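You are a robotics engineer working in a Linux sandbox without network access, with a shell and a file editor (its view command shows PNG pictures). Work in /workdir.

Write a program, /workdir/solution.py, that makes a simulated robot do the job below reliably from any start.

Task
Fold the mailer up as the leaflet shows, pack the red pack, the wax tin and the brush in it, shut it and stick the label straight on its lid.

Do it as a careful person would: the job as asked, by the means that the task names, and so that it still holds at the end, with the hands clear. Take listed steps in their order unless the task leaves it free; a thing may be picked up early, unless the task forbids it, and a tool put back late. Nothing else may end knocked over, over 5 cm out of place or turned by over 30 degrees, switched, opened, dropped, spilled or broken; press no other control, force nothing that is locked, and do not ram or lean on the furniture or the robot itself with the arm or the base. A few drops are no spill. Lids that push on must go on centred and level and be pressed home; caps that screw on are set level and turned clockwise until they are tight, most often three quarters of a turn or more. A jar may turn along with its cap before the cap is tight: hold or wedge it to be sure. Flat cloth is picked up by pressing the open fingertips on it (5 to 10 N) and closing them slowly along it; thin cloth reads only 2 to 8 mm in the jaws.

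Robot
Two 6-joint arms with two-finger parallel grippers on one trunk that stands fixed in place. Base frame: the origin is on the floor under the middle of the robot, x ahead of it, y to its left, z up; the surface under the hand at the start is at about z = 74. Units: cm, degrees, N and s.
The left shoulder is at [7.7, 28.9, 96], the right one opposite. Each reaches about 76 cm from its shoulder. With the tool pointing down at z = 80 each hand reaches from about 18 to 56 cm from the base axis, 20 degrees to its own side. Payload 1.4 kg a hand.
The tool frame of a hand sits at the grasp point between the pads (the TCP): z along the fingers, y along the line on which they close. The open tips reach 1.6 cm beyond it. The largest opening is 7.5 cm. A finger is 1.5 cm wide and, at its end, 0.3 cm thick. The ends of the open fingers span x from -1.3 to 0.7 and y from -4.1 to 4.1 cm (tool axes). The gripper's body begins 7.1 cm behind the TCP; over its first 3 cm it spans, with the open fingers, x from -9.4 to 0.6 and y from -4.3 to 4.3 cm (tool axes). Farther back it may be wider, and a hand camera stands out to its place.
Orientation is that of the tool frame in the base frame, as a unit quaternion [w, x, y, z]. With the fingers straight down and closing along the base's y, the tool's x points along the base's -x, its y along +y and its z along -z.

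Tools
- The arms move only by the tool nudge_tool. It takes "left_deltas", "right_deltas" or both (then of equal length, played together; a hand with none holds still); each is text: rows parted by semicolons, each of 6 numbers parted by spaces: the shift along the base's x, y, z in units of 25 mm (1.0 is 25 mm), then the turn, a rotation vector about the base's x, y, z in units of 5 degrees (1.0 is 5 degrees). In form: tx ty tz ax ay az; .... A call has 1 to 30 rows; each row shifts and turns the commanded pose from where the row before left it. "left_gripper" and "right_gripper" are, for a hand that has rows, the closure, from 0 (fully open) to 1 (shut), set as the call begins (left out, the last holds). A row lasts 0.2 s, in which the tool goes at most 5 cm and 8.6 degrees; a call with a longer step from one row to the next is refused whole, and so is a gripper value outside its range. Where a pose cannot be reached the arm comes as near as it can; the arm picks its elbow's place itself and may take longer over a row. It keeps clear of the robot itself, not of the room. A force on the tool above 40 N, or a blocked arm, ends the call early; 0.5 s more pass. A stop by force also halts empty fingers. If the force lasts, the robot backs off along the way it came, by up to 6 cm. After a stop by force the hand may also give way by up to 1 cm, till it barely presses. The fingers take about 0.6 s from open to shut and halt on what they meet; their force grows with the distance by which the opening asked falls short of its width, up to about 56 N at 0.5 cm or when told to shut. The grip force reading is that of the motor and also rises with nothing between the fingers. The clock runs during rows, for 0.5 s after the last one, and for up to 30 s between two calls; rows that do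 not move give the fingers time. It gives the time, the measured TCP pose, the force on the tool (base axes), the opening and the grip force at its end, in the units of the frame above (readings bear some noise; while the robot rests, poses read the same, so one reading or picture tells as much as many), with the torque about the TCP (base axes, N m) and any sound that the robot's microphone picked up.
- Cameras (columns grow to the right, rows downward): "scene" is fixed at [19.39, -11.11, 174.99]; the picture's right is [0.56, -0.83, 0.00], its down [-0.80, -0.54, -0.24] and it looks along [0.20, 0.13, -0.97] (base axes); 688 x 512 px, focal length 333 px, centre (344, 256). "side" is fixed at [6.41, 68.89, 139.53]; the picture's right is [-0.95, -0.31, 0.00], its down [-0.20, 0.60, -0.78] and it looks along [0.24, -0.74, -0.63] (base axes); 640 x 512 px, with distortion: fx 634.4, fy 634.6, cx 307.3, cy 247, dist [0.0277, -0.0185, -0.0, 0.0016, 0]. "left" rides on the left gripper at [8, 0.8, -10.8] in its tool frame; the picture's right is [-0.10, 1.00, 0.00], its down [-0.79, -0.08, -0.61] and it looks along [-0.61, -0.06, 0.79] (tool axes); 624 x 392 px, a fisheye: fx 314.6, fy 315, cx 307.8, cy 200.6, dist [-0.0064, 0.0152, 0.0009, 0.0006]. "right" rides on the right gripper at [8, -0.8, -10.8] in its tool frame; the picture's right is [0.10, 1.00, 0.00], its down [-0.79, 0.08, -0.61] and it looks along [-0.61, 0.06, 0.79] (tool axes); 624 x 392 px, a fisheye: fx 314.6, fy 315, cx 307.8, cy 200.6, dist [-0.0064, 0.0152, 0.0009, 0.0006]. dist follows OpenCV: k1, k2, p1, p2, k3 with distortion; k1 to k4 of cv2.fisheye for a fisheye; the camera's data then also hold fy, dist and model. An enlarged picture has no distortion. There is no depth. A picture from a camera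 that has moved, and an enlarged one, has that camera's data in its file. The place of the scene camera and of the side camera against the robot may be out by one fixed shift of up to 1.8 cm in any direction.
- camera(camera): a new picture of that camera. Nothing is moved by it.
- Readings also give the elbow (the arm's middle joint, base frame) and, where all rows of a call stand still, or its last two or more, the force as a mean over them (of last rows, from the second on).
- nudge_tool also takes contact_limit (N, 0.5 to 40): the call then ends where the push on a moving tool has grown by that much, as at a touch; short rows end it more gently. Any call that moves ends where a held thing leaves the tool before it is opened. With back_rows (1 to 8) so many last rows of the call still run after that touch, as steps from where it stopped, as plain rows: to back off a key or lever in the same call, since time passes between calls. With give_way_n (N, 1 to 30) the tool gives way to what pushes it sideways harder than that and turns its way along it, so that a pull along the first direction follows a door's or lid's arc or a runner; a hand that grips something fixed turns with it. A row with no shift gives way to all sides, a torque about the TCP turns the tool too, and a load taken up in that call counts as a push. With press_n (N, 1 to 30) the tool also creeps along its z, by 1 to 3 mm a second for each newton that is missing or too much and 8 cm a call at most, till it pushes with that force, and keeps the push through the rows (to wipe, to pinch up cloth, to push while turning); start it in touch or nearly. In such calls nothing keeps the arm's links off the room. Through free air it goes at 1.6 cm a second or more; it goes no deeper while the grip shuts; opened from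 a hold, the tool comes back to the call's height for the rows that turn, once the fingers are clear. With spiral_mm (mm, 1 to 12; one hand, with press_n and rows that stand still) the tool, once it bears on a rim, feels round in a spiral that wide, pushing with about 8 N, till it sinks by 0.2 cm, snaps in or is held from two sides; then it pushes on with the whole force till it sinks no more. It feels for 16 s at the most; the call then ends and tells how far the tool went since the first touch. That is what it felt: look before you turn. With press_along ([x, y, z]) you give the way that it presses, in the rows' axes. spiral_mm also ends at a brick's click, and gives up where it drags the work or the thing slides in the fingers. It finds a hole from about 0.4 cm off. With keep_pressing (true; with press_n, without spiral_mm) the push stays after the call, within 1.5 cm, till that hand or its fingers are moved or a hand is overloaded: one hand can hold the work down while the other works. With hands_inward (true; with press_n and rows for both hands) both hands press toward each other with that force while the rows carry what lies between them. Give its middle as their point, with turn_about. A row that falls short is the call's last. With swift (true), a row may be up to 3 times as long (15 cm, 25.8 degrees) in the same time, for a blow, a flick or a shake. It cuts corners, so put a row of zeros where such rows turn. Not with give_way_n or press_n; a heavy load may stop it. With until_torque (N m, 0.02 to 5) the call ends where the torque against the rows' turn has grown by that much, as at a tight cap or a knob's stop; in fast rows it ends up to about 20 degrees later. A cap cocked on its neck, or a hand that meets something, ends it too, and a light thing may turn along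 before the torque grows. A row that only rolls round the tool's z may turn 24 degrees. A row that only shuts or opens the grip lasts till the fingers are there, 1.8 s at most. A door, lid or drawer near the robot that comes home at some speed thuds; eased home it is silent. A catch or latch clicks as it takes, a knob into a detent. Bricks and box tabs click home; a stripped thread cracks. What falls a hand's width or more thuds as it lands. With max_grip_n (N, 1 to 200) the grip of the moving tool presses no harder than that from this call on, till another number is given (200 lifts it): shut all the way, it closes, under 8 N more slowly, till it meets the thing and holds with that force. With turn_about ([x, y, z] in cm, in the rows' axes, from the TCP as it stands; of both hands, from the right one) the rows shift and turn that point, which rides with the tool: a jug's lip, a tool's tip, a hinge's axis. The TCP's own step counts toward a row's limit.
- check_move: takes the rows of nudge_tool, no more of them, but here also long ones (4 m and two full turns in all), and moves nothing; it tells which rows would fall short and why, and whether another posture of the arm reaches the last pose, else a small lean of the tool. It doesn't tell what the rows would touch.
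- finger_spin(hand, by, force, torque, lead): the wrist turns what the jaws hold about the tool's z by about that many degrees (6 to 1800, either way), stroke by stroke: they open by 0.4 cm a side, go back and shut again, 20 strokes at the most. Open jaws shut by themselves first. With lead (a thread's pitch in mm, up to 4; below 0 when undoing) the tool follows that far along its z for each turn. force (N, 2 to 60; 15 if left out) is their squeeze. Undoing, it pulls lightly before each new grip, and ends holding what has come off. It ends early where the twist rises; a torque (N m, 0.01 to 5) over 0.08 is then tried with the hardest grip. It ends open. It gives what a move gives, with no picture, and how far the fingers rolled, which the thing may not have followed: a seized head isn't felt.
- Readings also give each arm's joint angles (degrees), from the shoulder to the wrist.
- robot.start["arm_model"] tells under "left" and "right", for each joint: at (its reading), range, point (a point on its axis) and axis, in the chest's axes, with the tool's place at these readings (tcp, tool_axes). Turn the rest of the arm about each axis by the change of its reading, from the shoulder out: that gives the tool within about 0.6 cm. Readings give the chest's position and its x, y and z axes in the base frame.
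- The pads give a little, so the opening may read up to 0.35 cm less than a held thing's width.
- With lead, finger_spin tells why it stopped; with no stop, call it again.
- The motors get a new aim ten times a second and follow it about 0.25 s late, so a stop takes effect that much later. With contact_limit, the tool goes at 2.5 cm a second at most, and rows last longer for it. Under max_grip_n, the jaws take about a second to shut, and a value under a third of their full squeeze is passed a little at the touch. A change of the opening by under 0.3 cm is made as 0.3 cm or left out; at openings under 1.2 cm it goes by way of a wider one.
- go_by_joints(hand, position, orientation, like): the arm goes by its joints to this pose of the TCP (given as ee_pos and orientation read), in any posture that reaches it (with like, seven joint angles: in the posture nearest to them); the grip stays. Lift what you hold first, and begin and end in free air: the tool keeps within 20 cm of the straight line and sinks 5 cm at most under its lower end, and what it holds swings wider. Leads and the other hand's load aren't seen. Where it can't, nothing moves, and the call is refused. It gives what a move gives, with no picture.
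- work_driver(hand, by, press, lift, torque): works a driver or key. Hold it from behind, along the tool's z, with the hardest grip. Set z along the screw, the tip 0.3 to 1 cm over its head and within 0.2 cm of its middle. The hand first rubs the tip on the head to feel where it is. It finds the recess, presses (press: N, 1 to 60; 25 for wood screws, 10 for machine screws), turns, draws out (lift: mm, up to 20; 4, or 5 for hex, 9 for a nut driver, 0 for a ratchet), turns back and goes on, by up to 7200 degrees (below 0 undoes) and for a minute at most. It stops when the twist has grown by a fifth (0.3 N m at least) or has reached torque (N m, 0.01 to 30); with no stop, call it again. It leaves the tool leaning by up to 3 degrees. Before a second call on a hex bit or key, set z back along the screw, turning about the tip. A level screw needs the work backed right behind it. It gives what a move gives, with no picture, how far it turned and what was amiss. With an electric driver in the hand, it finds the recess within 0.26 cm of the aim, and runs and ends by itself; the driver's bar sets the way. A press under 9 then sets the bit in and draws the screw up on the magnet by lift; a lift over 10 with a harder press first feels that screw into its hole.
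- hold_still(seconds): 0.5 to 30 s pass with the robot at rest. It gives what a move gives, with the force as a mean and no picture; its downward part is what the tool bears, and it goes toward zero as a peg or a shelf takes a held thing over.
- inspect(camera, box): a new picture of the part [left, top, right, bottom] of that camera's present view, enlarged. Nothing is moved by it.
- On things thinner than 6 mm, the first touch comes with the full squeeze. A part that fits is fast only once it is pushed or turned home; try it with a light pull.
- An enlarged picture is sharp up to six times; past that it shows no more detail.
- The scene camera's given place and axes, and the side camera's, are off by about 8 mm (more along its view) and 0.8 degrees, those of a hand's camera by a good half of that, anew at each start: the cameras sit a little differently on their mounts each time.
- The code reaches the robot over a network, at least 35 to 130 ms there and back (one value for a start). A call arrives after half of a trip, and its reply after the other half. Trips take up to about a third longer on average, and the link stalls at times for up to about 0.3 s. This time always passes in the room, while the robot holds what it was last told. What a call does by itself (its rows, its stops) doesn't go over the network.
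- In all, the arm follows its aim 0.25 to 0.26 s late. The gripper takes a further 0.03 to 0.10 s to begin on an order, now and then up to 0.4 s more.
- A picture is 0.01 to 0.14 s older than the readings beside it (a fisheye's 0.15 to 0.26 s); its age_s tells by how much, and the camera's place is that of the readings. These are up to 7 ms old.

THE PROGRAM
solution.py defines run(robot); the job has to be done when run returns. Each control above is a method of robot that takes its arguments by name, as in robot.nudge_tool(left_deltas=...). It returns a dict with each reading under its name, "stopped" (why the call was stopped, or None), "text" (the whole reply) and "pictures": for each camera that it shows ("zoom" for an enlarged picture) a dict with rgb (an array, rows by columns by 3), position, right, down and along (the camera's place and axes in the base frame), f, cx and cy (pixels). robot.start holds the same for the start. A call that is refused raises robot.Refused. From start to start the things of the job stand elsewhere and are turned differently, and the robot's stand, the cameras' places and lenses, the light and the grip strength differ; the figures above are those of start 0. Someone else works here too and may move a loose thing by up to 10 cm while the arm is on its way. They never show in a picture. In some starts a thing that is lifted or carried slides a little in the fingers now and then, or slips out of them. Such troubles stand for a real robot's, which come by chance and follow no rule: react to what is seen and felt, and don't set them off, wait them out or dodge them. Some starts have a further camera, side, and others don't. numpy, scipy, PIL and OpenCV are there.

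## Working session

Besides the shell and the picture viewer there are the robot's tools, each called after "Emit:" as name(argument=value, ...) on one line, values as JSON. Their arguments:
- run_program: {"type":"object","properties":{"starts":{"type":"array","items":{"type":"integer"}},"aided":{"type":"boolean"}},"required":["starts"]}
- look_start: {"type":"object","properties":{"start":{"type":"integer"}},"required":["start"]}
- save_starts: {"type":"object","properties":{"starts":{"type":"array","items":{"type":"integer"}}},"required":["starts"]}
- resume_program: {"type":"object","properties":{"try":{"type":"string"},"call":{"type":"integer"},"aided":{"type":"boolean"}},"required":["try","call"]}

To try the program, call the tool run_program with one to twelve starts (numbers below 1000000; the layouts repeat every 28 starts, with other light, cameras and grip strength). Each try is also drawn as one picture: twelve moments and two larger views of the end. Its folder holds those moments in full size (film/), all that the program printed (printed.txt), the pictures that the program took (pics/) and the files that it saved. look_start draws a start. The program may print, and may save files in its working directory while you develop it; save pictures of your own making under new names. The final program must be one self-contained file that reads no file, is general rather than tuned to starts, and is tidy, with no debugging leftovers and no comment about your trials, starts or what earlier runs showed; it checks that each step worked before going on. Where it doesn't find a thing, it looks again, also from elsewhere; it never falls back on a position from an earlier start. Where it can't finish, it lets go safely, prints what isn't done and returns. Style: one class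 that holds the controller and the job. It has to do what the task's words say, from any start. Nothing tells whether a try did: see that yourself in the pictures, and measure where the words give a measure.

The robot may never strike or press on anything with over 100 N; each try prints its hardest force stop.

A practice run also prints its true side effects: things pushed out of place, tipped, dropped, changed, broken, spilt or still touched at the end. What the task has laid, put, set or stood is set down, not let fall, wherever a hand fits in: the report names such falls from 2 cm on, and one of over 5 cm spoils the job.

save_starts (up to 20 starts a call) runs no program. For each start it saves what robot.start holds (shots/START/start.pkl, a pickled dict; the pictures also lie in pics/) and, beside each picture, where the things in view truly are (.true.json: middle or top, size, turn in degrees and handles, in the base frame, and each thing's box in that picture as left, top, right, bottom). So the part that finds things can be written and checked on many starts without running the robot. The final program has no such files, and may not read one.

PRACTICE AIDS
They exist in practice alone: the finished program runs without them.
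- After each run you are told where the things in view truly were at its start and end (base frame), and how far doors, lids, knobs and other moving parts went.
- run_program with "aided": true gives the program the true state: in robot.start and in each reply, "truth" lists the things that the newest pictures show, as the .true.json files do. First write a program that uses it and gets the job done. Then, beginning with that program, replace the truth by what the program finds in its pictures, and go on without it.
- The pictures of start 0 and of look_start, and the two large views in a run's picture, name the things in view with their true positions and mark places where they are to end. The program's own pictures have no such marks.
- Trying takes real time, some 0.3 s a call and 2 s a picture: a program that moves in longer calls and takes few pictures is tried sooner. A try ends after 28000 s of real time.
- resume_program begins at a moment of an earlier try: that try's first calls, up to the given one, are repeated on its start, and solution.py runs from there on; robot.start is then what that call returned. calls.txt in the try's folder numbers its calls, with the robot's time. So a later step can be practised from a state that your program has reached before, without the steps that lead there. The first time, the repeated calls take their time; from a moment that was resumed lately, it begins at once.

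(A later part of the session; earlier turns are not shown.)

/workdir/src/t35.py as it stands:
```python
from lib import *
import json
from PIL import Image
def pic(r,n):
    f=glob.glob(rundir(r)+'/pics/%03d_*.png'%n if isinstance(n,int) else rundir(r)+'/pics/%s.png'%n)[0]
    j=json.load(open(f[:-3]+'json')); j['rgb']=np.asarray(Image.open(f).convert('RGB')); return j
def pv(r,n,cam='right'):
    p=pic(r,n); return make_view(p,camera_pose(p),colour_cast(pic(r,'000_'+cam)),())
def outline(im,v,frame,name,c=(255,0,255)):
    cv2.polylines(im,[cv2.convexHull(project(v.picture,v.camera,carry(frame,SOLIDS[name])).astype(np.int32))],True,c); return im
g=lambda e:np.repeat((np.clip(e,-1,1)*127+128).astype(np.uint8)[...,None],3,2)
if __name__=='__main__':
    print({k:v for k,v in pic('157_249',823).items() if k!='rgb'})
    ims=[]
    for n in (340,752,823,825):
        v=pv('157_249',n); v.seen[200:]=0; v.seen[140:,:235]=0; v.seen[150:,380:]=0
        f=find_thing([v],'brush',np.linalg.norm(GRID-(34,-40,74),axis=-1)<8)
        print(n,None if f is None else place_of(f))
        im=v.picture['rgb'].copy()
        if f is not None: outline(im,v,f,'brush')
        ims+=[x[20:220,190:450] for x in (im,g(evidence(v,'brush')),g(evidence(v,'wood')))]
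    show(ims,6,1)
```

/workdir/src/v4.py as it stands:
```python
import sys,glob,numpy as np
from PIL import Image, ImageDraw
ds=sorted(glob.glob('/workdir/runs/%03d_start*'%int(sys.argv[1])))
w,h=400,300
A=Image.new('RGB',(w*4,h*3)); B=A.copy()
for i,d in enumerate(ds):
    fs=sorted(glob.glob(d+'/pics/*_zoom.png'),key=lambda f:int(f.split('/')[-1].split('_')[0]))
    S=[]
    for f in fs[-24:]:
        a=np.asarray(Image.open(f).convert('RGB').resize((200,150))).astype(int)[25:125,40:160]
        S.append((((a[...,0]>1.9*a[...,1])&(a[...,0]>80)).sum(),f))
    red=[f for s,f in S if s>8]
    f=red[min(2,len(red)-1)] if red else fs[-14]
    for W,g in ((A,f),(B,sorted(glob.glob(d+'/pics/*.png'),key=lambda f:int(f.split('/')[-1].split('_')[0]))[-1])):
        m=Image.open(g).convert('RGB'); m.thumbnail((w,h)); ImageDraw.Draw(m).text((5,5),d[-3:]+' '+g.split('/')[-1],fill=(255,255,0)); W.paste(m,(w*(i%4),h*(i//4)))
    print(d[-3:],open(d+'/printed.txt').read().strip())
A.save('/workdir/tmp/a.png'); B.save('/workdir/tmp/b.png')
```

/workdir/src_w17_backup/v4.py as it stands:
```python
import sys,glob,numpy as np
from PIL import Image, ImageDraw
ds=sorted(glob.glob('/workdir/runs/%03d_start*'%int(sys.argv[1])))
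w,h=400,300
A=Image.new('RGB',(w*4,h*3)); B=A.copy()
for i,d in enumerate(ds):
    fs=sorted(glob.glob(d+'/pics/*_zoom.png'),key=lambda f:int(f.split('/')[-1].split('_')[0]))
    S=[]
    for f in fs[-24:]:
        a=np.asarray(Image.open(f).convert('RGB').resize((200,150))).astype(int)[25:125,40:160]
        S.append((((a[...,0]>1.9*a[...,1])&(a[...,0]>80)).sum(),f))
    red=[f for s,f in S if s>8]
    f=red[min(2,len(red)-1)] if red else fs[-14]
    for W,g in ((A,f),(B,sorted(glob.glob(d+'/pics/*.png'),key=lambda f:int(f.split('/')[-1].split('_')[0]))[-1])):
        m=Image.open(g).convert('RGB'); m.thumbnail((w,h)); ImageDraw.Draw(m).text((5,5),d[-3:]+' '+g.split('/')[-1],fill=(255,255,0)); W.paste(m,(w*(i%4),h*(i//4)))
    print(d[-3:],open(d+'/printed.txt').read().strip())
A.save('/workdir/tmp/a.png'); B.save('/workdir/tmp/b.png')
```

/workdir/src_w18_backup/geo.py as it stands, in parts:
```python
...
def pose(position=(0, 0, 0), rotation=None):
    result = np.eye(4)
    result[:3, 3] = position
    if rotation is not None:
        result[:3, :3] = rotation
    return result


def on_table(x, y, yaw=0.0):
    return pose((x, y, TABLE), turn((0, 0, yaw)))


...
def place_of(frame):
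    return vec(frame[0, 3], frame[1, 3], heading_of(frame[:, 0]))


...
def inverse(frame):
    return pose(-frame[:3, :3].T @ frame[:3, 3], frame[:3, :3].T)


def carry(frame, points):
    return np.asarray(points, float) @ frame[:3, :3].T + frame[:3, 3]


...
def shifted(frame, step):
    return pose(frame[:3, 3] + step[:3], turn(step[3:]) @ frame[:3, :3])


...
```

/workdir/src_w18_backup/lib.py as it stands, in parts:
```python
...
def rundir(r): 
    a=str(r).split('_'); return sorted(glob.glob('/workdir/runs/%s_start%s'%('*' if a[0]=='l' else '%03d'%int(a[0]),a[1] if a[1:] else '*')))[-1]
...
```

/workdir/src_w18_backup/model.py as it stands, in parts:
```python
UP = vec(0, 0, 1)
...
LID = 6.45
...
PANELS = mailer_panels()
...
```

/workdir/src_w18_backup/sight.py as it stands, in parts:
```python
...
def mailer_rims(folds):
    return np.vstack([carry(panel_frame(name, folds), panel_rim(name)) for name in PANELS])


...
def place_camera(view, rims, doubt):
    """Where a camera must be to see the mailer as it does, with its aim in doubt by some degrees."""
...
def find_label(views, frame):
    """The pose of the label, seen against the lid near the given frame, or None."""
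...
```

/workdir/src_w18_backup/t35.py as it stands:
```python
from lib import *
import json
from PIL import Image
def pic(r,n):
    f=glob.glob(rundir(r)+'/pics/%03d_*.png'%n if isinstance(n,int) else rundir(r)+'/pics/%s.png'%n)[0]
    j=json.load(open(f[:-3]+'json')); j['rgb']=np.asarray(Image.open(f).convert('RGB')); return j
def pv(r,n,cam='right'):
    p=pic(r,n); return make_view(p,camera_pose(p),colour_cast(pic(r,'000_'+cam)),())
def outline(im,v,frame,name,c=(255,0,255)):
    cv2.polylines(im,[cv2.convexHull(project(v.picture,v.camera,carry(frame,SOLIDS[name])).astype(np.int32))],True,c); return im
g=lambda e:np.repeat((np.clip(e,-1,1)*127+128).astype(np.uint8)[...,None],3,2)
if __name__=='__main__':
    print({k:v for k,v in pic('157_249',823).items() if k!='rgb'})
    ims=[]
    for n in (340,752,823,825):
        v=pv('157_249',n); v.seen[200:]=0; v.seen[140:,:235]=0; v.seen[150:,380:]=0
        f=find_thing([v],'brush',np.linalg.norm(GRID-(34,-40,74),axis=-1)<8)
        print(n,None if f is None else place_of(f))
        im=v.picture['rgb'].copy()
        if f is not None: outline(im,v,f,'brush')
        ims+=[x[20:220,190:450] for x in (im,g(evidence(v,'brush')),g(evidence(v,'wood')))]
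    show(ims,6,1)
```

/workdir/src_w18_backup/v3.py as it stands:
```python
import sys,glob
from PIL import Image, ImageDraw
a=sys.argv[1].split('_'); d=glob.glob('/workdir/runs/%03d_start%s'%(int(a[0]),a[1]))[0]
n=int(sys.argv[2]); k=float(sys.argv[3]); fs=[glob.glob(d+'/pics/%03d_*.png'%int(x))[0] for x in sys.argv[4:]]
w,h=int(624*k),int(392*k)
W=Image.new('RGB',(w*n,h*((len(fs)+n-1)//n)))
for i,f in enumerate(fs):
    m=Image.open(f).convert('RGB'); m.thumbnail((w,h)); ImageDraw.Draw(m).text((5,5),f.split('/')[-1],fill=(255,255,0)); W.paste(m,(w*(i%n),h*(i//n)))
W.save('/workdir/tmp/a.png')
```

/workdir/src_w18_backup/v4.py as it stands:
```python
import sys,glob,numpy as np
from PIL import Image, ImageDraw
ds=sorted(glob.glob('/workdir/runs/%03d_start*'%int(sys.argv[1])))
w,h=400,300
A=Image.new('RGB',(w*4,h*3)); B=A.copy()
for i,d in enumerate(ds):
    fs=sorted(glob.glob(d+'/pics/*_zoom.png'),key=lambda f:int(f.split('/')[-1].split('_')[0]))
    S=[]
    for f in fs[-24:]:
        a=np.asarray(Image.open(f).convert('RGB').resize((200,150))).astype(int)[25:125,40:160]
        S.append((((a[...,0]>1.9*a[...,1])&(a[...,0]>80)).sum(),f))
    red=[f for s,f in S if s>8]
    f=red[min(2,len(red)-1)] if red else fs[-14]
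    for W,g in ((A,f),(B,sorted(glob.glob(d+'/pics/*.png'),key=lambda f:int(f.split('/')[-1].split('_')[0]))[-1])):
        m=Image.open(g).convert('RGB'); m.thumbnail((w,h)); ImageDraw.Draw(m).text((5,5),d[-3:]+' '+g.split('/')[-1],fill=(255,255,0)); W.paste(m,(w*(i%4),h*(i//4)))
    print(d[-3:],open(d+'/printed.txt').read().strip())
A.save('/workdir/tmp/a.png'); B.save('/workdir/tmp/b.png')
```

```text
truly, at the start (base frame, cm): mailer middle [22.6, -0.6, 74.1], turned -102.0 degrees; red pack middle [35.1, -27.8, 74.8], turned -4.0 degrees; mailer inside top [23.0, -0.7, 74.3], turned -102.0 degrees; wax tin middle [53.1, -28.6, 74.8], turned 108.0 degrees; brush middle [49.2, -19.1, 74.9], turned 30.0 degrees; label middle [40.6, 26.7, 81.5], turned -72.0 degrees; mailer back wall middle [31.2, -2.3, 74.1], turned to -0.0 degrees (shut 90.0, open 0.0); mailer right lid wing middle [37.5, -14.9, 74.1], turned to 0.0 degrees (shut 90.0, open 0.0); mailer left outer wall middle [25.2, 12.2, 74.1], turned to -0.0 degrees (shut 90.0, open 0.0); mailer left back ear middle [33.5, 9.4, 74.1], turned to 0.0 degrees (shut 90.0, open 0.0); mailer right back ear middle [28.7, -14.1, 74.1], turned to 0.0 degrees (shut 90.0, open 0.0); mailer left wall top middle [25.9, 15.6, 74.1], turned to 0.0 degrees (shut 90.0, open 0.0); mailer front wall middle [14.0, 1.2, 74.1], turned to 0.0 degrees (shut 90.0, open 0.0); mailer left front ear middle [16.5, 12.9, 74.1], turned to -0.0 degrees (shut 90.0, open 0.0); mailer left inner wall middle [26.6, 18.9, 74.1], turned to 0.0 degrees (shut 90.0, open 0.0); mailer lid middle [39.7, -4.1, 74.1], turned to -0.0 degrees (shut 90.0, open 0.0)
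truly, at the end (base frame, cm): mailer middle [42.1, -6.2, 74.1], turned -89.0 degrees; mailer inside top [42.5, -6.2, 74.3], turned -89.0 degrees; wax tin middle [42.5, -5.8, 75.1], turned 92.0 degrees; brush middle [42.5, -11.2, 75.2], turned 90.0 degrees; label middle [41.9, -6.2, 80.4], turned -88.0 degrees; label feeder middle [44.4, 28.0, 77.7], turned -72.0 degrees; mailer right wall top middle [42.2, -15.7, 80.5], turned to 88.3 degrees (shut 90.0, open 0.0); mailer right front ear middle [39.0, -15.7, 77.2], turned to 89.5 degrees (shut 90.0, open 0.0); mailer right outer wall middle [42.2, -16.0, 77.3], turned to 89.6 degrees (shut 90.0, open 0.0); mailer right inner wall middle [42.2, -15.3, 77.4], turned to 91.0 degrees (shut 90.0, open 0.0); mailer right lid wing middle [42.2, -14.4, 78.0], turned to 103.3 degrees (shut 90.0, open 0.0); mailer right back ear middle [45.3, -15.7, 77.1], turned to 89.5 degrees (shut 90.0, open 0.0); mailer lid middle [42.1, -6.2, 80.2], turned to 91.2 degrees (shut 90.0, open 0.0); mailer front wall middle [36.4, -6.3, 77.3], turned to 89.2 degrees (shut 90.0, open 0.0); mailer tuck flap middle [36.7, -6.3, 77.2], turned to 88.4 degrees (shut 90.0, open 0.0); mailer back wall middle [47.7, -6.1, 77.3], turned to 91.2 degrees (shut 90.0, open 0.0)
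truly, parts that move: mailer back wall turns from 90 (shut) to 0 (open) degrees: -0 at the start, -0.1 to 91.2 on the way, 91.2 at the end; mailer right lid wing turns from 90 (shut) to 0 (open) degrees: 0 at the start, -0.1 to 172 on the way, 103.3 at the end; mailer left outer wall turns from 90 (shut) to 0 (open) degrees: -0 at the start, -0.1 to 90.4 on the way, 89.6 at the end; mailer left back ear turns from 90 (shut) to 0 (open) degrees: 0 at the start, 0 to 172 on the way, 89.5 at the end; mailer right back ear turns from 90 (shut) to 0 (open) degrees: 0 at the start, 0 to 169.6 on the way, 89.5 at the end; mailer left wall top turns from 90 (shut) to 0 (open) degrees: 0 at the start, -0.1 to 98.4 on the way, 80.3 at the end; mailer front wall turns from 90 (shut) to 0 (open) degrees: 0 at the start, 0 to 150.5 on the way, 89.2 at the end; mailer left front ear turns from 90 (shut) to 0 (open) degrees: -0 at the start, -42.3 to 172 on the way, 89.5 at the end

start 280: the program ran to its end; ended at 1703 s after 953 calls; force stops 0; side effects: none; picture: runs/160_start280/film.png
truly, at the start (base frame, cm): mailer middle [31.3, 2.7, 74.1], turned -82.0 degrees; red pack middle [22.1, -24.4, 74.8], turned 34.0 degrees; mailer inside top [31.7, 2.7, 74.3], turned -82.0 degrees; wax tin middle [34.6, -27.1, 74.8], turned -168.0 degrees; brush middle [54.7, -16.7, 74.9], turned -5.0 degrees; label middle [38.3, 32.6, 81.5], turned -88.0 degrees; mailer right inner wall middle [34.1, -17.0, 74.1], turned to 0.0 degrees (shut 90.0, open 0.0); mailer right wall top middle [33.6, -13.6, 74.1], turned to 0.0 degrees (shut 90.0, open 0.0); mailer right outer wall middle [33.1, -10.2, 74.1], turned to -0.0 degrees (shut 90.0, open 0.0); mailer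 left outer wall middle [29.5, 15.6, 74.1], turned to -0.0 degrees (shut 90.0, open 0.0); mailer left wall top middle [29.0, 19.0, 74.1], turned to 0.0 degrees (shut 90.0, open 0.0); mailer left back ear middle [38.2, 15.8, 74.1], turned to 0.0 degrees (shut 90.0, open 0.0); mailer right front ear middle [24.4, -10.4, 74.1], turned to -0.0 degrees (shut 90.0, open 0.0); mailer left front ear middle [21.1, 13.3, 74.1], turned to -0.0 degrees (shut 90.0, open 0.0); mailer left inner wall middle [28.6, 22.4, 74.1], turned to 0.0 degrees (shut 90.0, open 0.0); mailer right back ear middle [41.6, -8.0, 74.1], turned to 0.0 degrees (shut 90.0, open 0.0)
truly, at the end (base frame, cm): mailer middle [42.0, -4.4, 74.1], turned -91.0 degrees; red pack middle [42.0, 0.9, 75.1], turned 96.0 degrees; mailer inside top [42.4, -4.4, 74.3], turned -91.0 degrees; wax tin middle [42.6, -3.9, 75.1], turned 87.0 degrees; brush middle [41.8, -9.2, 75.2], turned -91.0 degrees; label middle [41.9, -4.5, 80.4], turned -91.0 degrees; label feeder middle [42.3, 32.7, 77.7], turned -88.0 degrees; mailer right wall top middle [41.9, -13.9, 80.5], turned to 85.6 degrees (shut 90.0, open 0.0); mailer right front ear middle [38.7, -13.8, 77.2], turned to 89.5 degrees (shut 90.0, open 0.0); mailer right outer wall middle [41.9, -14.2, 77.3], turned to 89.6 degrees (shut 90.0, open 0.0); mailer right inner wall middle [41.9, -13.5, 77.4], turned to 93.7 degrees (shut 90.0, open 0.0); mailer right lid wing middle [42.0, -12.5, 78.0], turned to 103.3 degrees (shut 90.0, open 0.0); mailer lid middle [42.1, -4.4, 80.2], turned to 91.3 degrees (shut 90.0, open 0.0); mailer left wall top middle [42.2, 5.1, 80.5], turned to 84.6 degrees (shut 90.0, open 0.0); mailer front wall middle [36.3, -4.3, 77.3], turned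 to 89.3 degrees (shut 90.0, open 0.0); mailer tuck flap middle [36.6, -4.3, 77.2], turned to 88.3 degrees (shut 90.0, open 0.0)
truly, parts that move: mailer right inner wall turns from 90 (shut) to 0 (open) degrees: 0 at the start, 0 to 96.2 on the way, 93.7 at the end; mailer right wall top turns from 90 (shut) to 0 (open) degrees: 0 at the start, 0 to 99.1 on the way, 85.6 at the end; mailer right outer wall turns from 90 (shut) to 0 (open) degrees: -0 at the start, -0 to 90.5 on the way, 89.6 at the end; mailer left outer wall turns from 90 (shut) to 0 (open) degrees: -0 at the start, -0.1 to 90.5 on the way, 89.6 at the end; mailer left wall top turns from 90 (shut) to 0 (open) degrees: 0 at the start, 0 to 99.6 on the way, 84.6 at the end; mailer left back ear turns from 90 (shut) to 0 (open) degrees: 0 at the start, -0.1 to 170.4 on the way, 89.5 at the end; mailer right front ear turns from 90 (shut) to 0 (open) degrees: -0 at the start, -25.6 to 172 on the way, 89.5 at the end; mailer left front ear turns from 90 (shut) to 0 (open) degrees: -0 at the start, -25.6 to 172 on the way, 89.5 at the end

start 282: the program ran to its end; ended at 1744 s after 997 calls; force stops 0; side effects: none; picture: runs/160_start282/film.png
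truly, at the start (base frame, cm): mailer middle [24.8, 12.3, 74.1], turned -113.0 degrees; red pack middle [29.4, -16.7, 74.8], turned -43.0 degrees; mailer inside top [25.1, 12.2, 74.3], turned -113.0 degrees; wax tin middle [42.6, -23.7, 74.8], turned 136.0 degrees; brush middle [41.1, -14.4, 74.9], turned -37.0 degrees; label middle [39.7, 36.9, 81.5], turned -61.0 degrees; mailer left back ear middle [37.4, 20.0, 74.1], turned to 0.0 degrees (shut 90.0, open 0.0); mailer left outer wall middle [29.8, 24.3, 74.1], turned to -0.0 degrees (shut 90.0, open 0.0); mailer back wall middle [32.9, 8.9, 74.1], turned to -0.0 degrees (shut 90.0, open 0.0); mailer left lid wing middle [45.2, 15.7, 74.1], turned to 0.0 degrees (shut 90.0, open 0.0); mailer left wall top middle [31.2, 27.5, 74.1], turned to 0.0 degrees (shut 90.0, open 0.0); mailer left inner wall middle [32.5, 30.7, 74.1], turned to 0.0 degrees (shut 90.0, open 0.0); mailer lid middle [40.9, 5.5, 74.1], turned to -0.0 degrees (shut 90.0, open 0.0); mailer left front ear middle [21.4, 26.7, 74.1], turned to -0.0 degrees (shut 90.0, open 0.0); mailer front wall middle [16.7, 15.7, 74.1], turned to 0.0 degrees (shut 90.0, open 0.0); label feeder middle [43.3, 38.9, 77.7], turned -61.0 degrees
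truly, at the end (base frame, cm): mailer middle [42.5, -6.3, 74.1], turned -89.0 degrees; red pack middle [42.3, -1.3, 75.1], turned -86.0 degrees; mailer inside top [42.9, -6.3, 74.3], turned -89.0 degrees; wax tin middle [43.1, -6.1, 75.1], turned 123.0 degrees; brush middle [42.3, -11.2, 75.2], turned -88.0 degrees; label middle [42.4, -6.0, 80.4], turned -88.0 degrees; label feeder middle [43.2, 38.8, 77.7], turned -61.0 degrees; mailer right wall top middle [42.7, -15.8, 80.5], turned to 86.0 degrees (shut 90.0, open 0.0); mailer right front ear middle [39.5, -15.8, 77.2], turned to 89.5 degrees (shut 90.0, open 0.0); mailer right outer wall middle [42.7, -16.1, 77.3], turned to 89.6 degrees (shut 90.0, open 0.0); mailer right inner wall middle [42.7, -15.4, 77.4], turned to 93.3 degrees (shut 90.0, open 0.0); mailer right lid wing middle [42.7, -14.4, 78.0], turned to 103.3 degrees (shut 90.0, open 0.0); mailer right back ear middle [45.8, -15.7, 77.1], turned to 89.5 degrees (shut 90.0, open 0.0); mailer lid middle [42.5, -6.3, 80.2], turned to 91.2 degrees (shut 90.0, open 0.0); mailer front wall middle [36.8, -6.4, 77.3], turned to 89.2 degrees (shut 90.0, open 0.0); mailer tuck flap middle [37.1, -6.4, 77.2], turned to 88.4 degrees (shut 90.0, open 0.0)
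truly, parts that move: mailer left back ear turns from 90 (shut) to 0 (open) degrees: 0 at the start, 0 to 170.4 on the way, 89.5 at the end; mailer left outer wall turns from 90 (shut) to 0 (open) degrees: -0 at the start, -0 to 90.5 on the way, 89.6 at the end; mailer back wall turns from 90 (shut) to 0 (open) degrees: -0 at the start, -0.1 to 92.4 on the way, 91.2 at the end; mailer left lid wing turns from 90 (shut) to 0 (open) degrees: 0 at the start, -0.5 to 172 on the way, 98.1 at the end; mailer left wall top turns from 90 (shut) to 0 (open) degrees: 0 at the start, 0 to 99.6 on the way, 80.6 at the end; mailer left inner wall turns from 90 (shut) to 0 (open) degrees: 0 at the start, 0 to 110.5 on the way, 98.7 at the end; mailer lid turns from 90 (shut) to 0 (open) degrees: -0 at the start, -1.2 to 91.3 on the way, 91.2 at the end; mailer left front ear turns from 90 (shut) to 0 (open) degrees: -0 at the start, -27.9 to 172 on the way, 89.5 at the end
```

```bash
cd /workdir/src && python3 v4.py 160; ls /workdir/runs/160_start276/pics | grep png | sort -n | tail -12 | tr '\n' ' '
```

```text
269 
270 
271 
272 
273 
274 
275 
276 Stopped: the label does not lie straight on the lid. Not done: labelling it.
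278 
279 
280 
282 
910_right.png 912_left.png 925_left.png 928_zoom.png 929_left.png 930_right.png 935_zoom.png 953_zoom.png 954_left.png 955_right.png 980_zoom.png 981_right.png 
```

View /workdir/tmp/a.png

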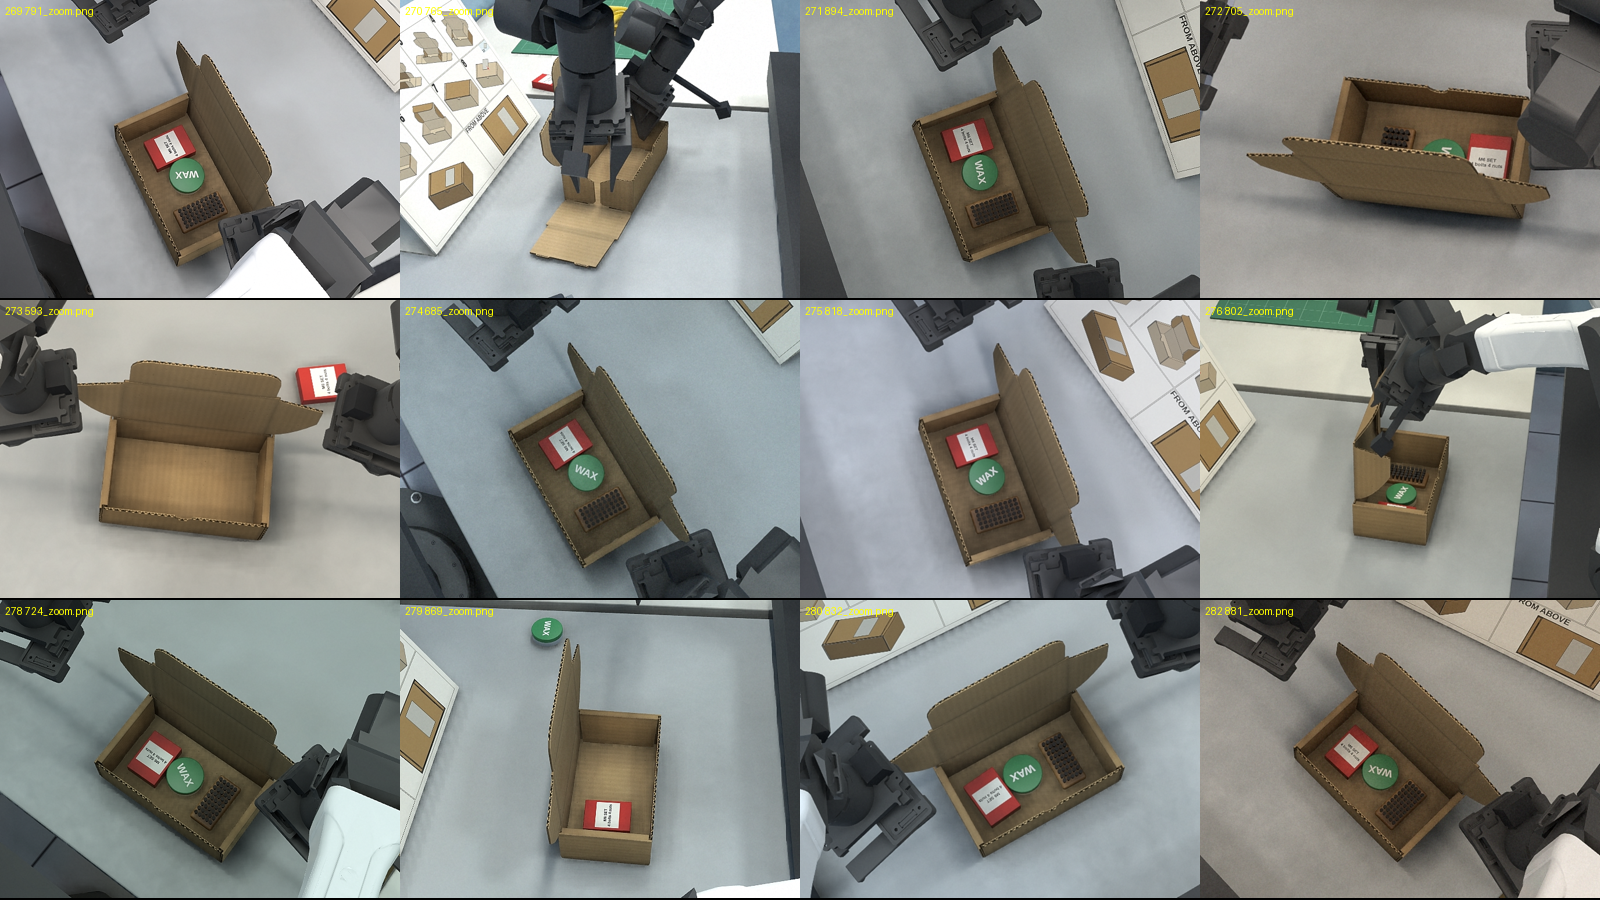

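View /workdir/tmp/b.png

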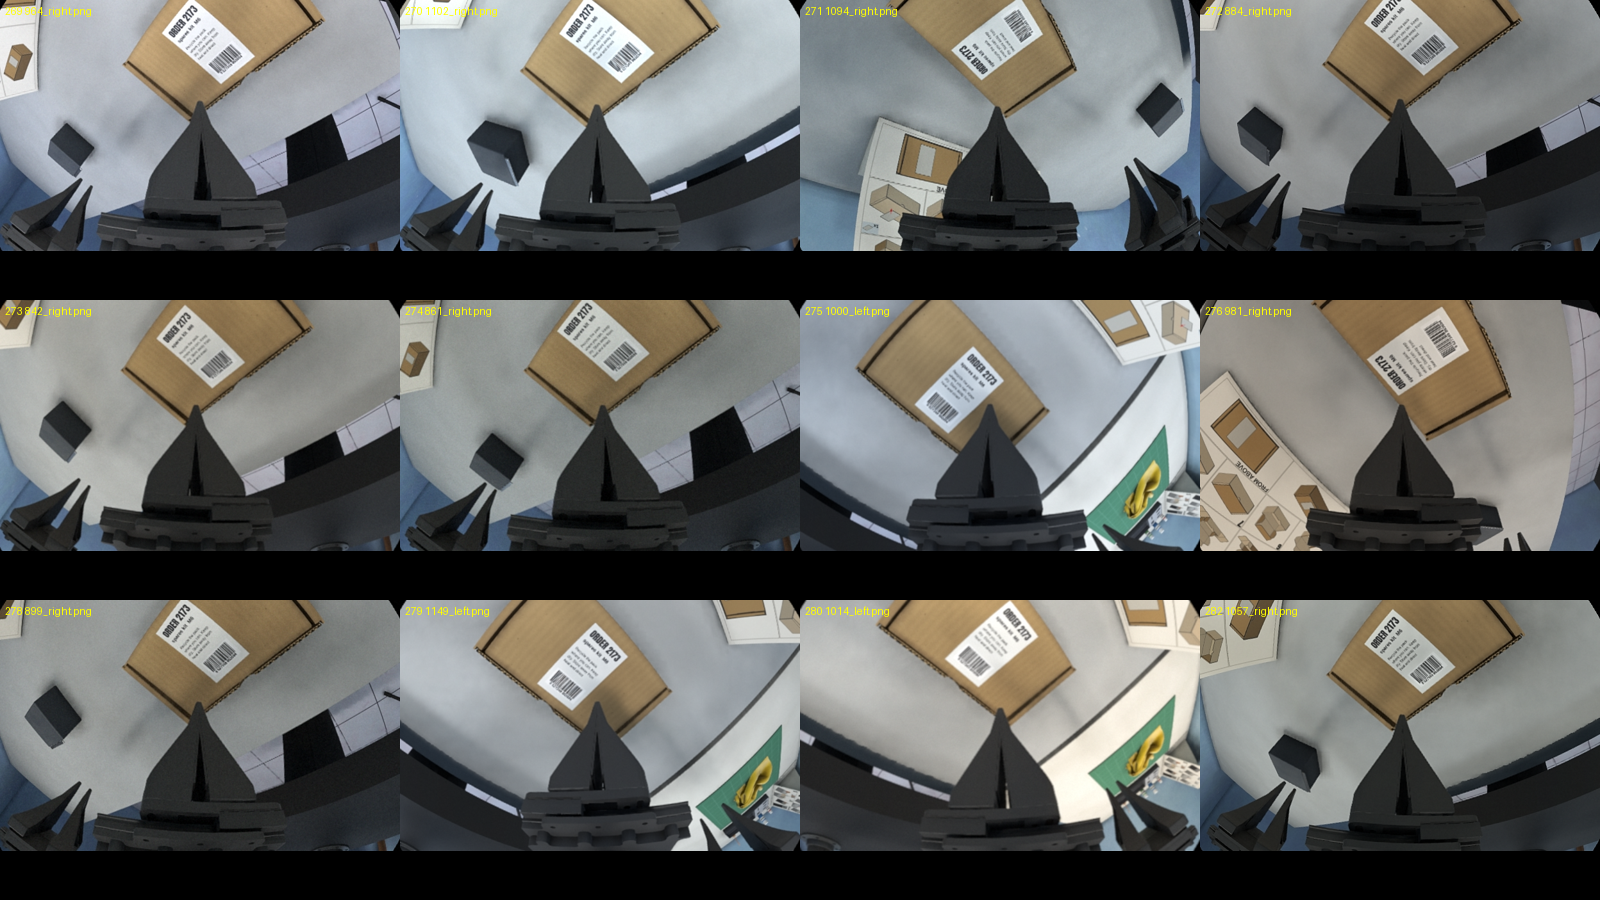

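```bash
cd /workdir/src && sed -n 1,103p see.py; python3 v3.py 160_276 3 1 953 954 955 980 981 935; cat v4.py
```

```text
    # Seeing

    def view(self, name, points=None):
        """A new picture of a camera, enlarged around the points if any are given."""
        hidden = [cloud for arm in self.arms.values() for cloud in robot_cover(arm, self.where(arm), arm.name == name)]
        if name in HANDS:
            return make_view(self.robot.camera(camera=name)["pictures"][name], self.camera(self.arms[name]), self.casts[name], hidden)
        if points is None:
            picture = self.robot.camera(camera=name)["pictures"][name]
        else:
            whole = self.robot.start["pictures"][name]
            pixels = project(whole, self.scene_error @ camera_pose(whole), points)
            size = vec(*whole["rgb"].shape[1::-1])
            low = np.clip(pixels.min(0) - 0.05 * whole["f"], 0, size - 60)
            high = np.clip(pixels.max(0) + 0.05 * whole["f"], low + 60, size)
            picture = self.robot.inspect(camera=name, box=[int(x) for x in (*low, *high)])["pictures"]["zoom"]
        return make_view(picture, self.scene_error @ camera_pose(picture), self.casts[name], hidden)

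    def camera(self, arm):
        return self.where(arm) @ shifted(arm.mount, arm.errors[6:12])

    def look(self, *names, guesses=((),)):
        """Measure where the mailer is and how it is folded; the named folds have been worked on, and may be as in one of the guesses."""
        views = [self.view(name, self.mailer_points(self.box)) for name in self.cameras]
        guesses = [{**self.folds, **dict(zip(names, guess))} for guess in guesses]
        place, names = place_of(self.box), ("base", "back wall", *names)
        fit = max((fit_mailer(views, [place], folds, names) for folds in guesses), key=lambda fit: fit.share)
        if fit.share < 0.8:
            places = place + block((0, -5, 5, -10, 10), (0, -5, 5, -10, 10), (0, -20, 20))
            names += ("front wall", "left outer wall", "right outer wall", "lid")
            fit = max(fit, fit_mailer(views, places, guesses[0], names), key=lambda fit: fit.share)
        if fit.share < 0.55 or fit.count < 40:
            raise Trouble("the mailer cannot be made out")
        self.box, self.folds = fit.box, fit.folds
        return fit

    def find_blank(self):
        self.folds = dict.fromkeys(PANELS, 0.0)
        for arm in self.arms.values():
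            arm.errors = ERROR_MEAN
            self.travel(arm, pose((33, 30 * arm.side, 97), lean(arm, 60, 3)), 7.5)
        places = block(np.arange(20, 51, 5), np.arange(-15, 26, 5), np.arange(-40, 41, 20))
        self.box = on_table(*search_mailer([self.view(name) for name in ("scene", *HANDS)], places, self.folds))

    def calibrate(self):
        """Learn the errors of both arms and their cameras from views of the flat blank."""
        self.find_blank()
        sightings, pictures, rims = [], {name: [] for name in HANDS}, mailer_rims({})
        for arm, poses in ((self.left, STUDY_POSES), (self.right, STUDY_POSES), (self.left, STUDY_POSES[1:3])):
            self.park(self.other(arm))
            middle = vec(max(self.box[0, 3], 31), arm.side * max(arm.side * self.box[1, 3], -11), TABLE)
            for x, y, z, *angles in poses:
                try:
                    self.travel(arm, pose(middle + (x, arm.side * y, z), lean(arm, *angles)))
                except Trouble:
                    continue
                view = self.view(arm.name)
                fit = place_camera(view, carry(self.box, rims), 10 if len(pictures[arm.name]) < 2 else 4)
                if fit.count > 50 and fit.share > 0.8:
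                    doubt = 0.1 * np.linalg.inv(fit.weight + 1e-4 * np.eye(6)) + np.diag(np.repeat([0.05, 0.1], 3) ** 2)
                    sightings.append((arm, arm.angles, arm.way, inverse(self.box) @ fit.camera, np.linalg.cholesky(np.linalg.inv(doubt)).T))
                    pictures[arm.name].append(view.picture)
                    if len(pictures[arm.name]) in (1, 2, 3, 6):
                        self.solve_errors(sightings)
            if len(pictures[arm.name]) < 7 or sightings[-1][0] is not arm:
                raise Trouble("the %s camera did not see the mailer well enough" % arm.name)
            arm.tips = find_fingertips(pictures[arm.name], shifted(arm.mount, arm.errors[6:12]))
            misfit = self.solve_errors(sightings)
        self.log('calibrated', misfit, len(sightings))
        if misfit > 2:
            raise Trouble("the views of the mailer do not agree")
        self.calibrate_scene()
        self.park(self.left)
        self.calibrate_scene()

    def calibrate_scene(self):
        rims = carry(self.box, mailer_rims(self.folds))
        view = self.view("scene", rims[:, 0])
        fit = place_camera(view, rims, 2)
        self.log('scene', fit.count, fit.share, fit.terms)
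        if fit.count > 100 and fit.share > 0.8:
            self.scene_error = fit.camera @ inverse(camera_pose(view.picture))
            self.cameras = ("scene", *HANDS)

    def solve_errors(self, sightings):
        loads = [weight_torques(arm, angles) for arm, angles, *_ in sightings]

        def misses(terms):
            box, errors = on_table(*terms[:3]), dict(zip(HANDS, terms[3:].reshape(2, -1)))
            found = [(errors[name] - ERROR_MEAN) / ERROR_SPREAD for name in HANDS]
            mounts = {name: shifted(arm.mount, errors[name][6:12]) for name, arm in self.arms.items()}
            for (arm, angles, way, camera, weight), load in zip(sightings, loads):
                found.append(weight @ difference(true_pose(arm, angles, way, errors[arm.name], load) @ mounts[arm.name], box @ camera))
            for name, arm in self.arms.items():
                if arm.tips is not None:
                    found.append((project(self.robot.start["pictures"][name], mounts[name], FINGER_ENDS) - arm.tips).ravel())
            return np.concatenate(found)

        best = least_squares(misses, np.r_[place_of(self.box), self.left.errors, self.right.errors], loss="soft_l1", f_scale=2, ftol=1e-3)
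        self.box, (self.left.errors, self.right.errors) = on_table(*best.x[:3]), best.x[3:].reshape(2, -1)
        return np.sqrt(np.mean(best.fun ** 2))

import sys,glob,numpy as np
from PIL import Image, ImageDraw
ds=sorted(glob.glob('/workdir/runs/%03d_start*'%int(sys.argv[1])))
w,h=400,300
A=Image.new('RGB',(w*4,h*3)); B=A.copy()
for i,d in enumerate(ds):
    fs=sorted(glob.glob(d+'/pics/*_zoom.png'),key=lambda f:int(f.split('/')[-1].split('_')[0]))
    S=[]
    for f in fs[-24:]:
        a=np.asarray(Image.open(f).convert('RGB').resize((200,150))).astype(int)[25:125,40:160]
        S.append((((a[...,0]>1.9*a[...,1])&(a[...,0]>80)).sum(),f))
    red=[f for s,f in S if s>8]
    f=red[min(2,len(red)-1)] if red else fs[-14]
    for W,g in ((A,f),(B,sorted(glob.glob(d+'/pics/*.png'),key=lambda f:int(f.split('/')[-1].split('_')[0]))[-1])):
        m=Image.open(g).convert('RGB'); m.thumbnail((w,h)); ImageDraw.Draw(m).text((5,5),d[-3:]+' '+g.split('/')[-1],fill=(255,255,0)); W.paste(m,(w*(i%4),h*(i//4)))
    print(d[-3:],open(d+'/printed.txt').read().strip())
A.save('/workdir/tmp/a.png'); B.save('/workdir/tmp/b.png')
```

View /workdir/tmp/a.png

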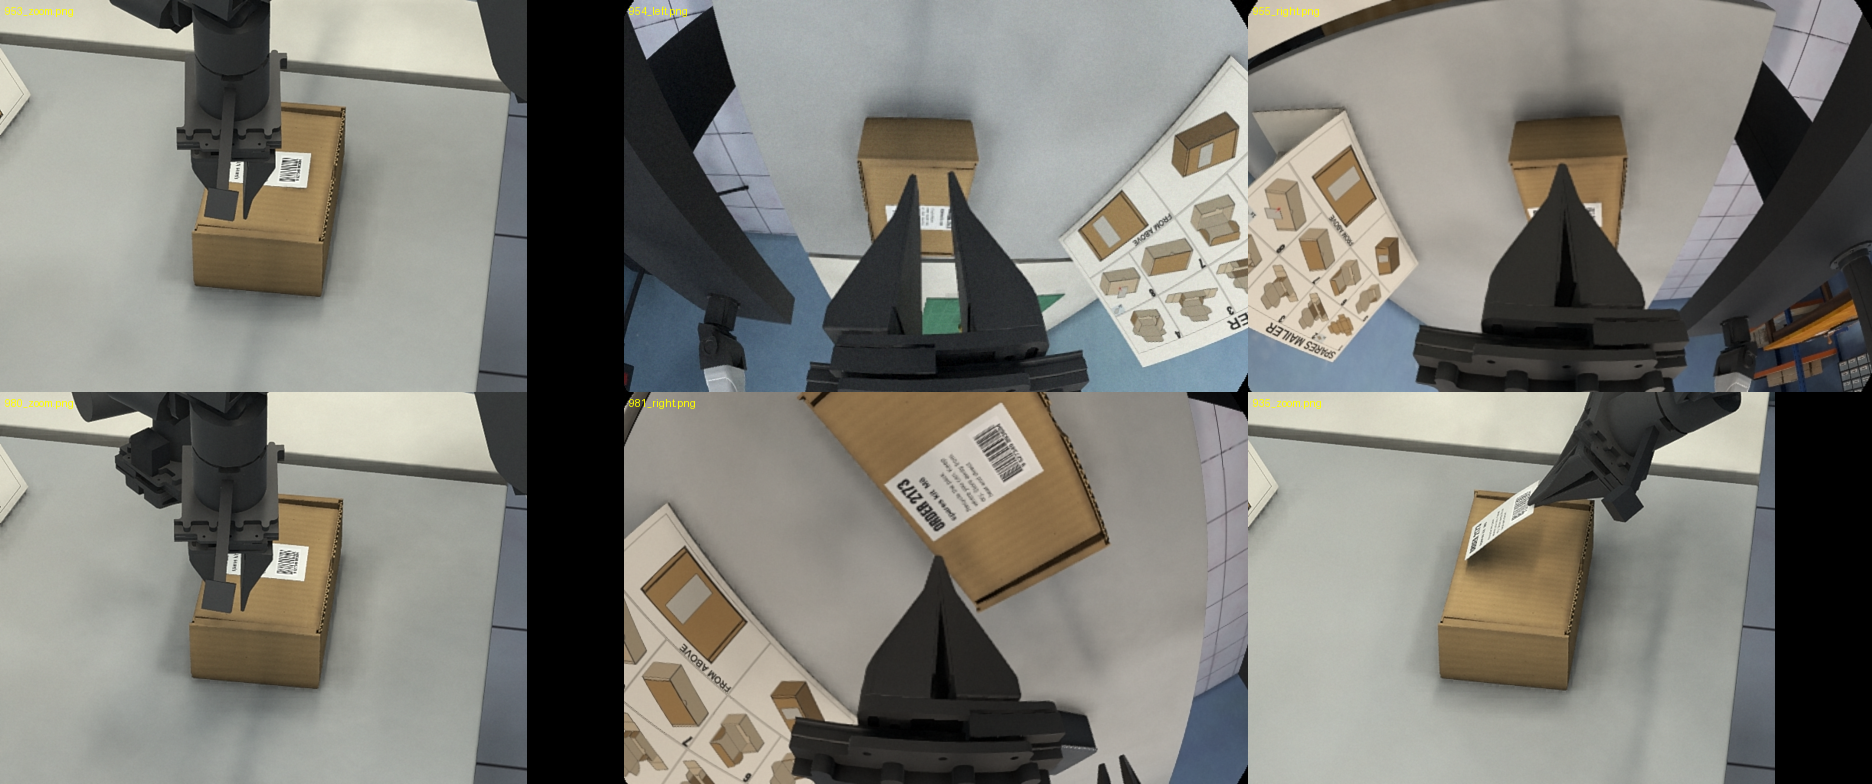

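```bash
cd /workdir/src && ls ../runs/160_start276; grep -n "^LABEL\|^LID\|^CARD" *.py; cat > t38.py <<'EOF'
from t35 import *
T={'159_277':(42.7,-5.4,-101,43,-5.5,-101),'159_281':(41,-4.1,-89,40.9,-3.8,-90),'159_257':(43.6,-5.6,-108,43.7,-5.2,-108),'159_258':(41.7,-6.2,-89,41.6,-6.2,-87),
'159_259':(41.8,-5.6,-89,41.7,-5.6,-88),'159_261':(41.9,-7.2,-91,41.1,-7.2,-92),'159_262':(43.2,-6,-103,43.3,-6,-100),'159_263':(41.1,-4.8,-90,40.9,-5.3,-90),
'159_264':(41.9,-5.5,-87,41.7,-5.7,-83),'159_265':(39.6,-7.4,-85,39.6,-7.5,-82),'159_267':(40.6,-5.8,-90,40.6,-6,-90),'159_268':(41.2,-3.6,-89,41.1,-3.7,-88),
'160_269':(42,-5.9,-89,41.8,-5.5,-89),'160_270':(41.7,-6.5,-90,41.9,-6.9,-88),'160_271':(44.1,-6.5,-107,44.5,-6.4,-106),'160_272':(40.3,-4.3,-88,40.5,-5,-88),
'160_273':(40.9,-5.5,-90,40.9,-5.1,-91),'160_274':(40.8,-4.4,-90,41.6,-4.4,-91),'160_275':(42.7,-6.3,-91,42.3,-6.4,-92),'160_276':(42.3,-6.2,-88,43.1,-6.1,-86),
'160_278':(40.6,-6.5,-90,41,-6,-88),'160_279':(42.1,-6.2,-89,41.9,-6.2,-88),'160_280':(42,-4.4,-91,41.9,-4.5,-91),'160_282':(42.5,-6.3,-89,42.4,-6,-88)}
folds={n:90 for n in PANELS}; folds['base']=0
for r,t in T.items():
    f=sorted(glob.glob(rundir(r)+'/pics/*.png'),key=lambda f:int(f.split('/')[-1].split('_')[0]))[-1].split('/')[-1][:-4]
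    cam=f.split('_')[1]
    v=pv(r,f,cam)
    m=np.ones(v.card.shape,np.uint8); cv2.fillPoly(m,[np.array([(300,150),(325,150),(400,300),(480,330),(480,392),(140,392),(140,330),(230,300)])],0)
    v.seen*=m; v.card*=np.maximum(v.seen,(v.card>0)&(v.red>.45))
    box=on_table(t[0],t[1],t[2]+90); true=place_of(inverse(box)@on_table(t[3],t[4],t[5]+90))
    rims=carry(box,mailer_rims(folds))
    v.camera=place_camera(v,rims,8).camera
    good=v.camera; out=[]
    rng=np.random.default_rng(0)
    for k in range(3):
        v.camera=shifted(good,rng.normal(0,(.5,.5,.3,.7,.7,1.2)))
        fit=place_camera(v,rims,2); v.camera=fit.camera
        frame=box@pose(LID*UP); seen=find_label([v],frame)
        out.append('%d %.2f %s'%(fit.count,fit.share,None if seen is None else (place_of(inverse(frame)@seen)-true).round(1)))
    print(r,true.round(1),' | '.join(out),flush=True)
EOF
python3 t38.py
```

```text
calls.txt
film
film.png
pics
printed.txt
solution.py
const.py:27:LABEL_DIPS = {40: 4, 50: 4, 60: 4, 68: 5.4, 75: 7.5}
model.py:4:CARD = 0.3
model.py:5:LID = 6.45
model.py:136:LABEL = block((-4.25, 4.25), (-2.5, 2.5), 0)
model.py:137:LABEL_SEAT = pose((-4.05, 0, 7.5))
model.py:138:LABEL_END = carry(LABEL_SEAT, block(-4.25, (-2.5, 0, 2.5), 0))
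159_277 [ 0.3 -0.  -0. ] 71 1.00 [0.1 0.  0. ] | 67 1.00 [ 0.1  0.  -0.8] | 70 1.00 [ 0.1 -0.   1.1]
159_281 [-0.1  0.3 -1. ] 72 0.99 [ 0.3 -0.   0.2] | 74 0.99 [0.2 0.1 1. ] | 73 0.97 [0.2 0.1 1. ]
159_257 [-0.   0.4 -0. ] 69 1.00 [ 0.  -0.3 -3.8] | 70 1.00 [ 0.2 -0.  -2.3] | 71 0.99 [ 0.  -0.3 -1.5]
159_258 [-0.1  0.   2. ] 72 0.99 [ 0.3 -0.   1.8] | 77 1.00 [ 0.3 -0.   0.6] | 69 0.99 [ 0.2 -0.   2.5]
159_259 [-0.1  0.   1. ] 72 0.99 [ 0.3 -0.1  2. ] | 73 1.00 [ 0.4 -0.   2. ] | 70 0.99 [ 0.3 -0.1  2.8]
159_261 [-0.8 -0.  -1. ] 71 0.99 [ 0.3 -0.1 -0.5] | 74 0.99 [0.2 0.  1. ] | 74 0.99 [ 0.3  0.  -0.5]
159_262 [0.1 0.  3. ] 64 1.00 [ 0.1  0.  -1.1] | 61 0.98 [ 0.1  0.  -1.5] | 65 1.00 [ 0.2 -0.   1.1]
159_263 [-0.2 -0.5  0. ] 66 1.00 [ 0.2 -0.1  0. ] | 67 1.00 [ 0.3 -0.1 -0.8] | 66 1.00 [ 0.2 -0.1  0.8]
159_264 [-0.2 -0.2  4. ] 77 0.99 [0.4 0.  2. ] | 78 1.00 [0.3 0.1 2.8] | 71 0.97 [0.4 0.1 3.5]
159_265 [-0.  -0.1  3. ] 73 1.00 [ 0.3 -0.   1.9] | 77 1.00 [0.4 0.1 1.9] | 73 0.99 [ 0.3 -0.1  1.5]
159_267 [ 0.  -0.2  0. ] 66 0.99 [ 0.1 -0.1  0.4] | 66 1.00 [0.2 0.1 1.5] | 66 1.00 [ 0.1 -0.1  1.5]
159_268 [-0.1 -0.1  1. ] 79 1.00 [0.3 0.1 1.3] | 79 1.00 [0.3 0.1 1.3] | 72 0.99 [ 0.1 -0.2 -0.6]
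160_269 [-0.2  0.4  0. ] 70 1.00 [ 0.1 -0.2 -0.4] | 75 1.00 [ 0.2 -0.1  0. ] | 71 0.99 [ 0.  -0.3 -1.5]
160_270 [ 0.2 -0.4  2. ] 72 0.99 [ 0.2 -0.2  0.3] | 74 1.00 [ 0.2 -0.2 -0.5] | 70 0.99 [ 0.2 -0.2  1. ]
160_271 [0.4 0.2 1. ] 69 1.00 [-0.1 -0.2 -2.5] | 71 1.00 [ 0.1 -0.1 -1. ] | 71 1.00 [ 0.1 -0.1 -0.2]
160_272 [ 0.2 -0.7 -0. ] 70 1.00 [ 0.2 -0.2  0. ] | 74 1.00 [ 0.2 -0.2 -0.8] | 68 0.99 [ 0.1 -0.2 -0. ]
160_273 [ 0.   0.4 -1. ] 79 1.00 [ 0.1 -0.2 -0.5] | 81 1.00 [ 0.1 -0.3 -3.2] | 77 1.00 [-0.  -0.4 -2. ]
160_274 [ 0.8  0.  -1. ] 74 1.00 [ 0.2 -0.2  2.5] | 77 1.00 [0.1 0.  3.3] | 72 0.97 [ 0.1 -0.1  3.3]
160_275 [-0.4 -0.1 -1. ] 83 1.00 [ 0.2  0.1 -0.5] | 83 1.00 [ 0.2  0.1 -0.9] | 85 0.99 [ 0.2  0.1 -1.3]
160_276 [0.8 0.1 2. ] 67 1.00 [0.2 0.  1.4] | 67 1.00 [0.2 0.1 1.8] | 68 1.00 [ 0.1 -0.1 -0.5]
160_278 [0.4 0.5 2. ] 73 0.99 [0.3 0.  1.8] | 74 1.00 [0.3 0.1 1.8] | 69 0.97 [ 0.2 -0.   1.8]
160_279 [-0.2  0.   1. ] 81 1.00 [ 0.2  0.1 -0.6] | 81 1.00 [0.2 0.1 0.5] | 75 0.99 [ 0.2  0.1 -1.4]
160_280 [-0.1 -0.1 -0. ] 73 0.97 [ 0.1  0.1 -1.1] | 74 0.97 [ 0.2  0.1 -0.8] | 69 0.97 [ 0.1  0.1 -1.5]
160_282 [-0.1  0.3  1. ] 77 1.00 [ 0.1 -0.3 -1.4] | 80 1.00 [ 0.2 -0.2 -1. ] | 73 0.99 [ 0.2 -0.3  1.3]
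```

```bash
cd /workdir/runs && head -c 600 159_start258/calls.txt; grep -n -i "stop\|force" 159_start258/calls.txt | cut -c1-260 | head; for d in 159_start* 160_start*; do echo $d $(grep -c -i "left the tool" $d/calls.txt) $(grep -c -i "stopped" $d/calls.txt) $(grep -c -i "refus" $d/calls.txt); done
```

```text
1 3.1 s nudge_tool
2 6.5 s nudge_tool
3 6.6 s camera
4 6.8 s camera
5 6.9 s camera
6 10.0 s nudge_tool
7 13.4 s nudge_tool
8 13.5 s camera
9 16.3 s nudge_tool
10 16.4 s camera
11 19.5 s nudge_tool
12 19.6 s camera
13 22.8 s nudge_tool
14 22.9 s camera
15 26.1 s nudge_tool
16 26.2 s camera
17 30.0 s nudge_tool
18 30.1 s camera
19 33.3 s nudge_tool
20 33.4 s camera
21 36.6 s nudge_tool
22 36.7 s camera
23 40.5 s nudge_tool
24 40.8 s camera
25 44.0 s nudge_tool
26 44.0 s camera
27 46.6 s nudge_tool
28 46.7 s camera
29 51.9 s nudge_tool
30 56.6 s nudge_tool
31 56.7 s camera
32 60.8 s nudge_tool
33159_start257 0 0 0
159_start258 0 0 0
159_start259 0 0 0
159_start261 0 0 0
159_start262 0 0 0
159_start263 0 0 0
159_start264 0 0 0
159_start265 0 0 0
159_start267 0 0 0
159_start268 0 0 0
159_start277 0 0 0
159_start281 0 0 0
160_start269 0 0 0
160_start270 0 0 0
160_start271 0 0 0
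160_start272 0 0 0
160_start273 0 0 0
160_start274 0 0 0
160_start275 0 0 0
160_start276 0 0 0
160_start278 0 0 0
160_start279 0 0 0
160_start280 0 0 0
160_start282 0 0 0
```

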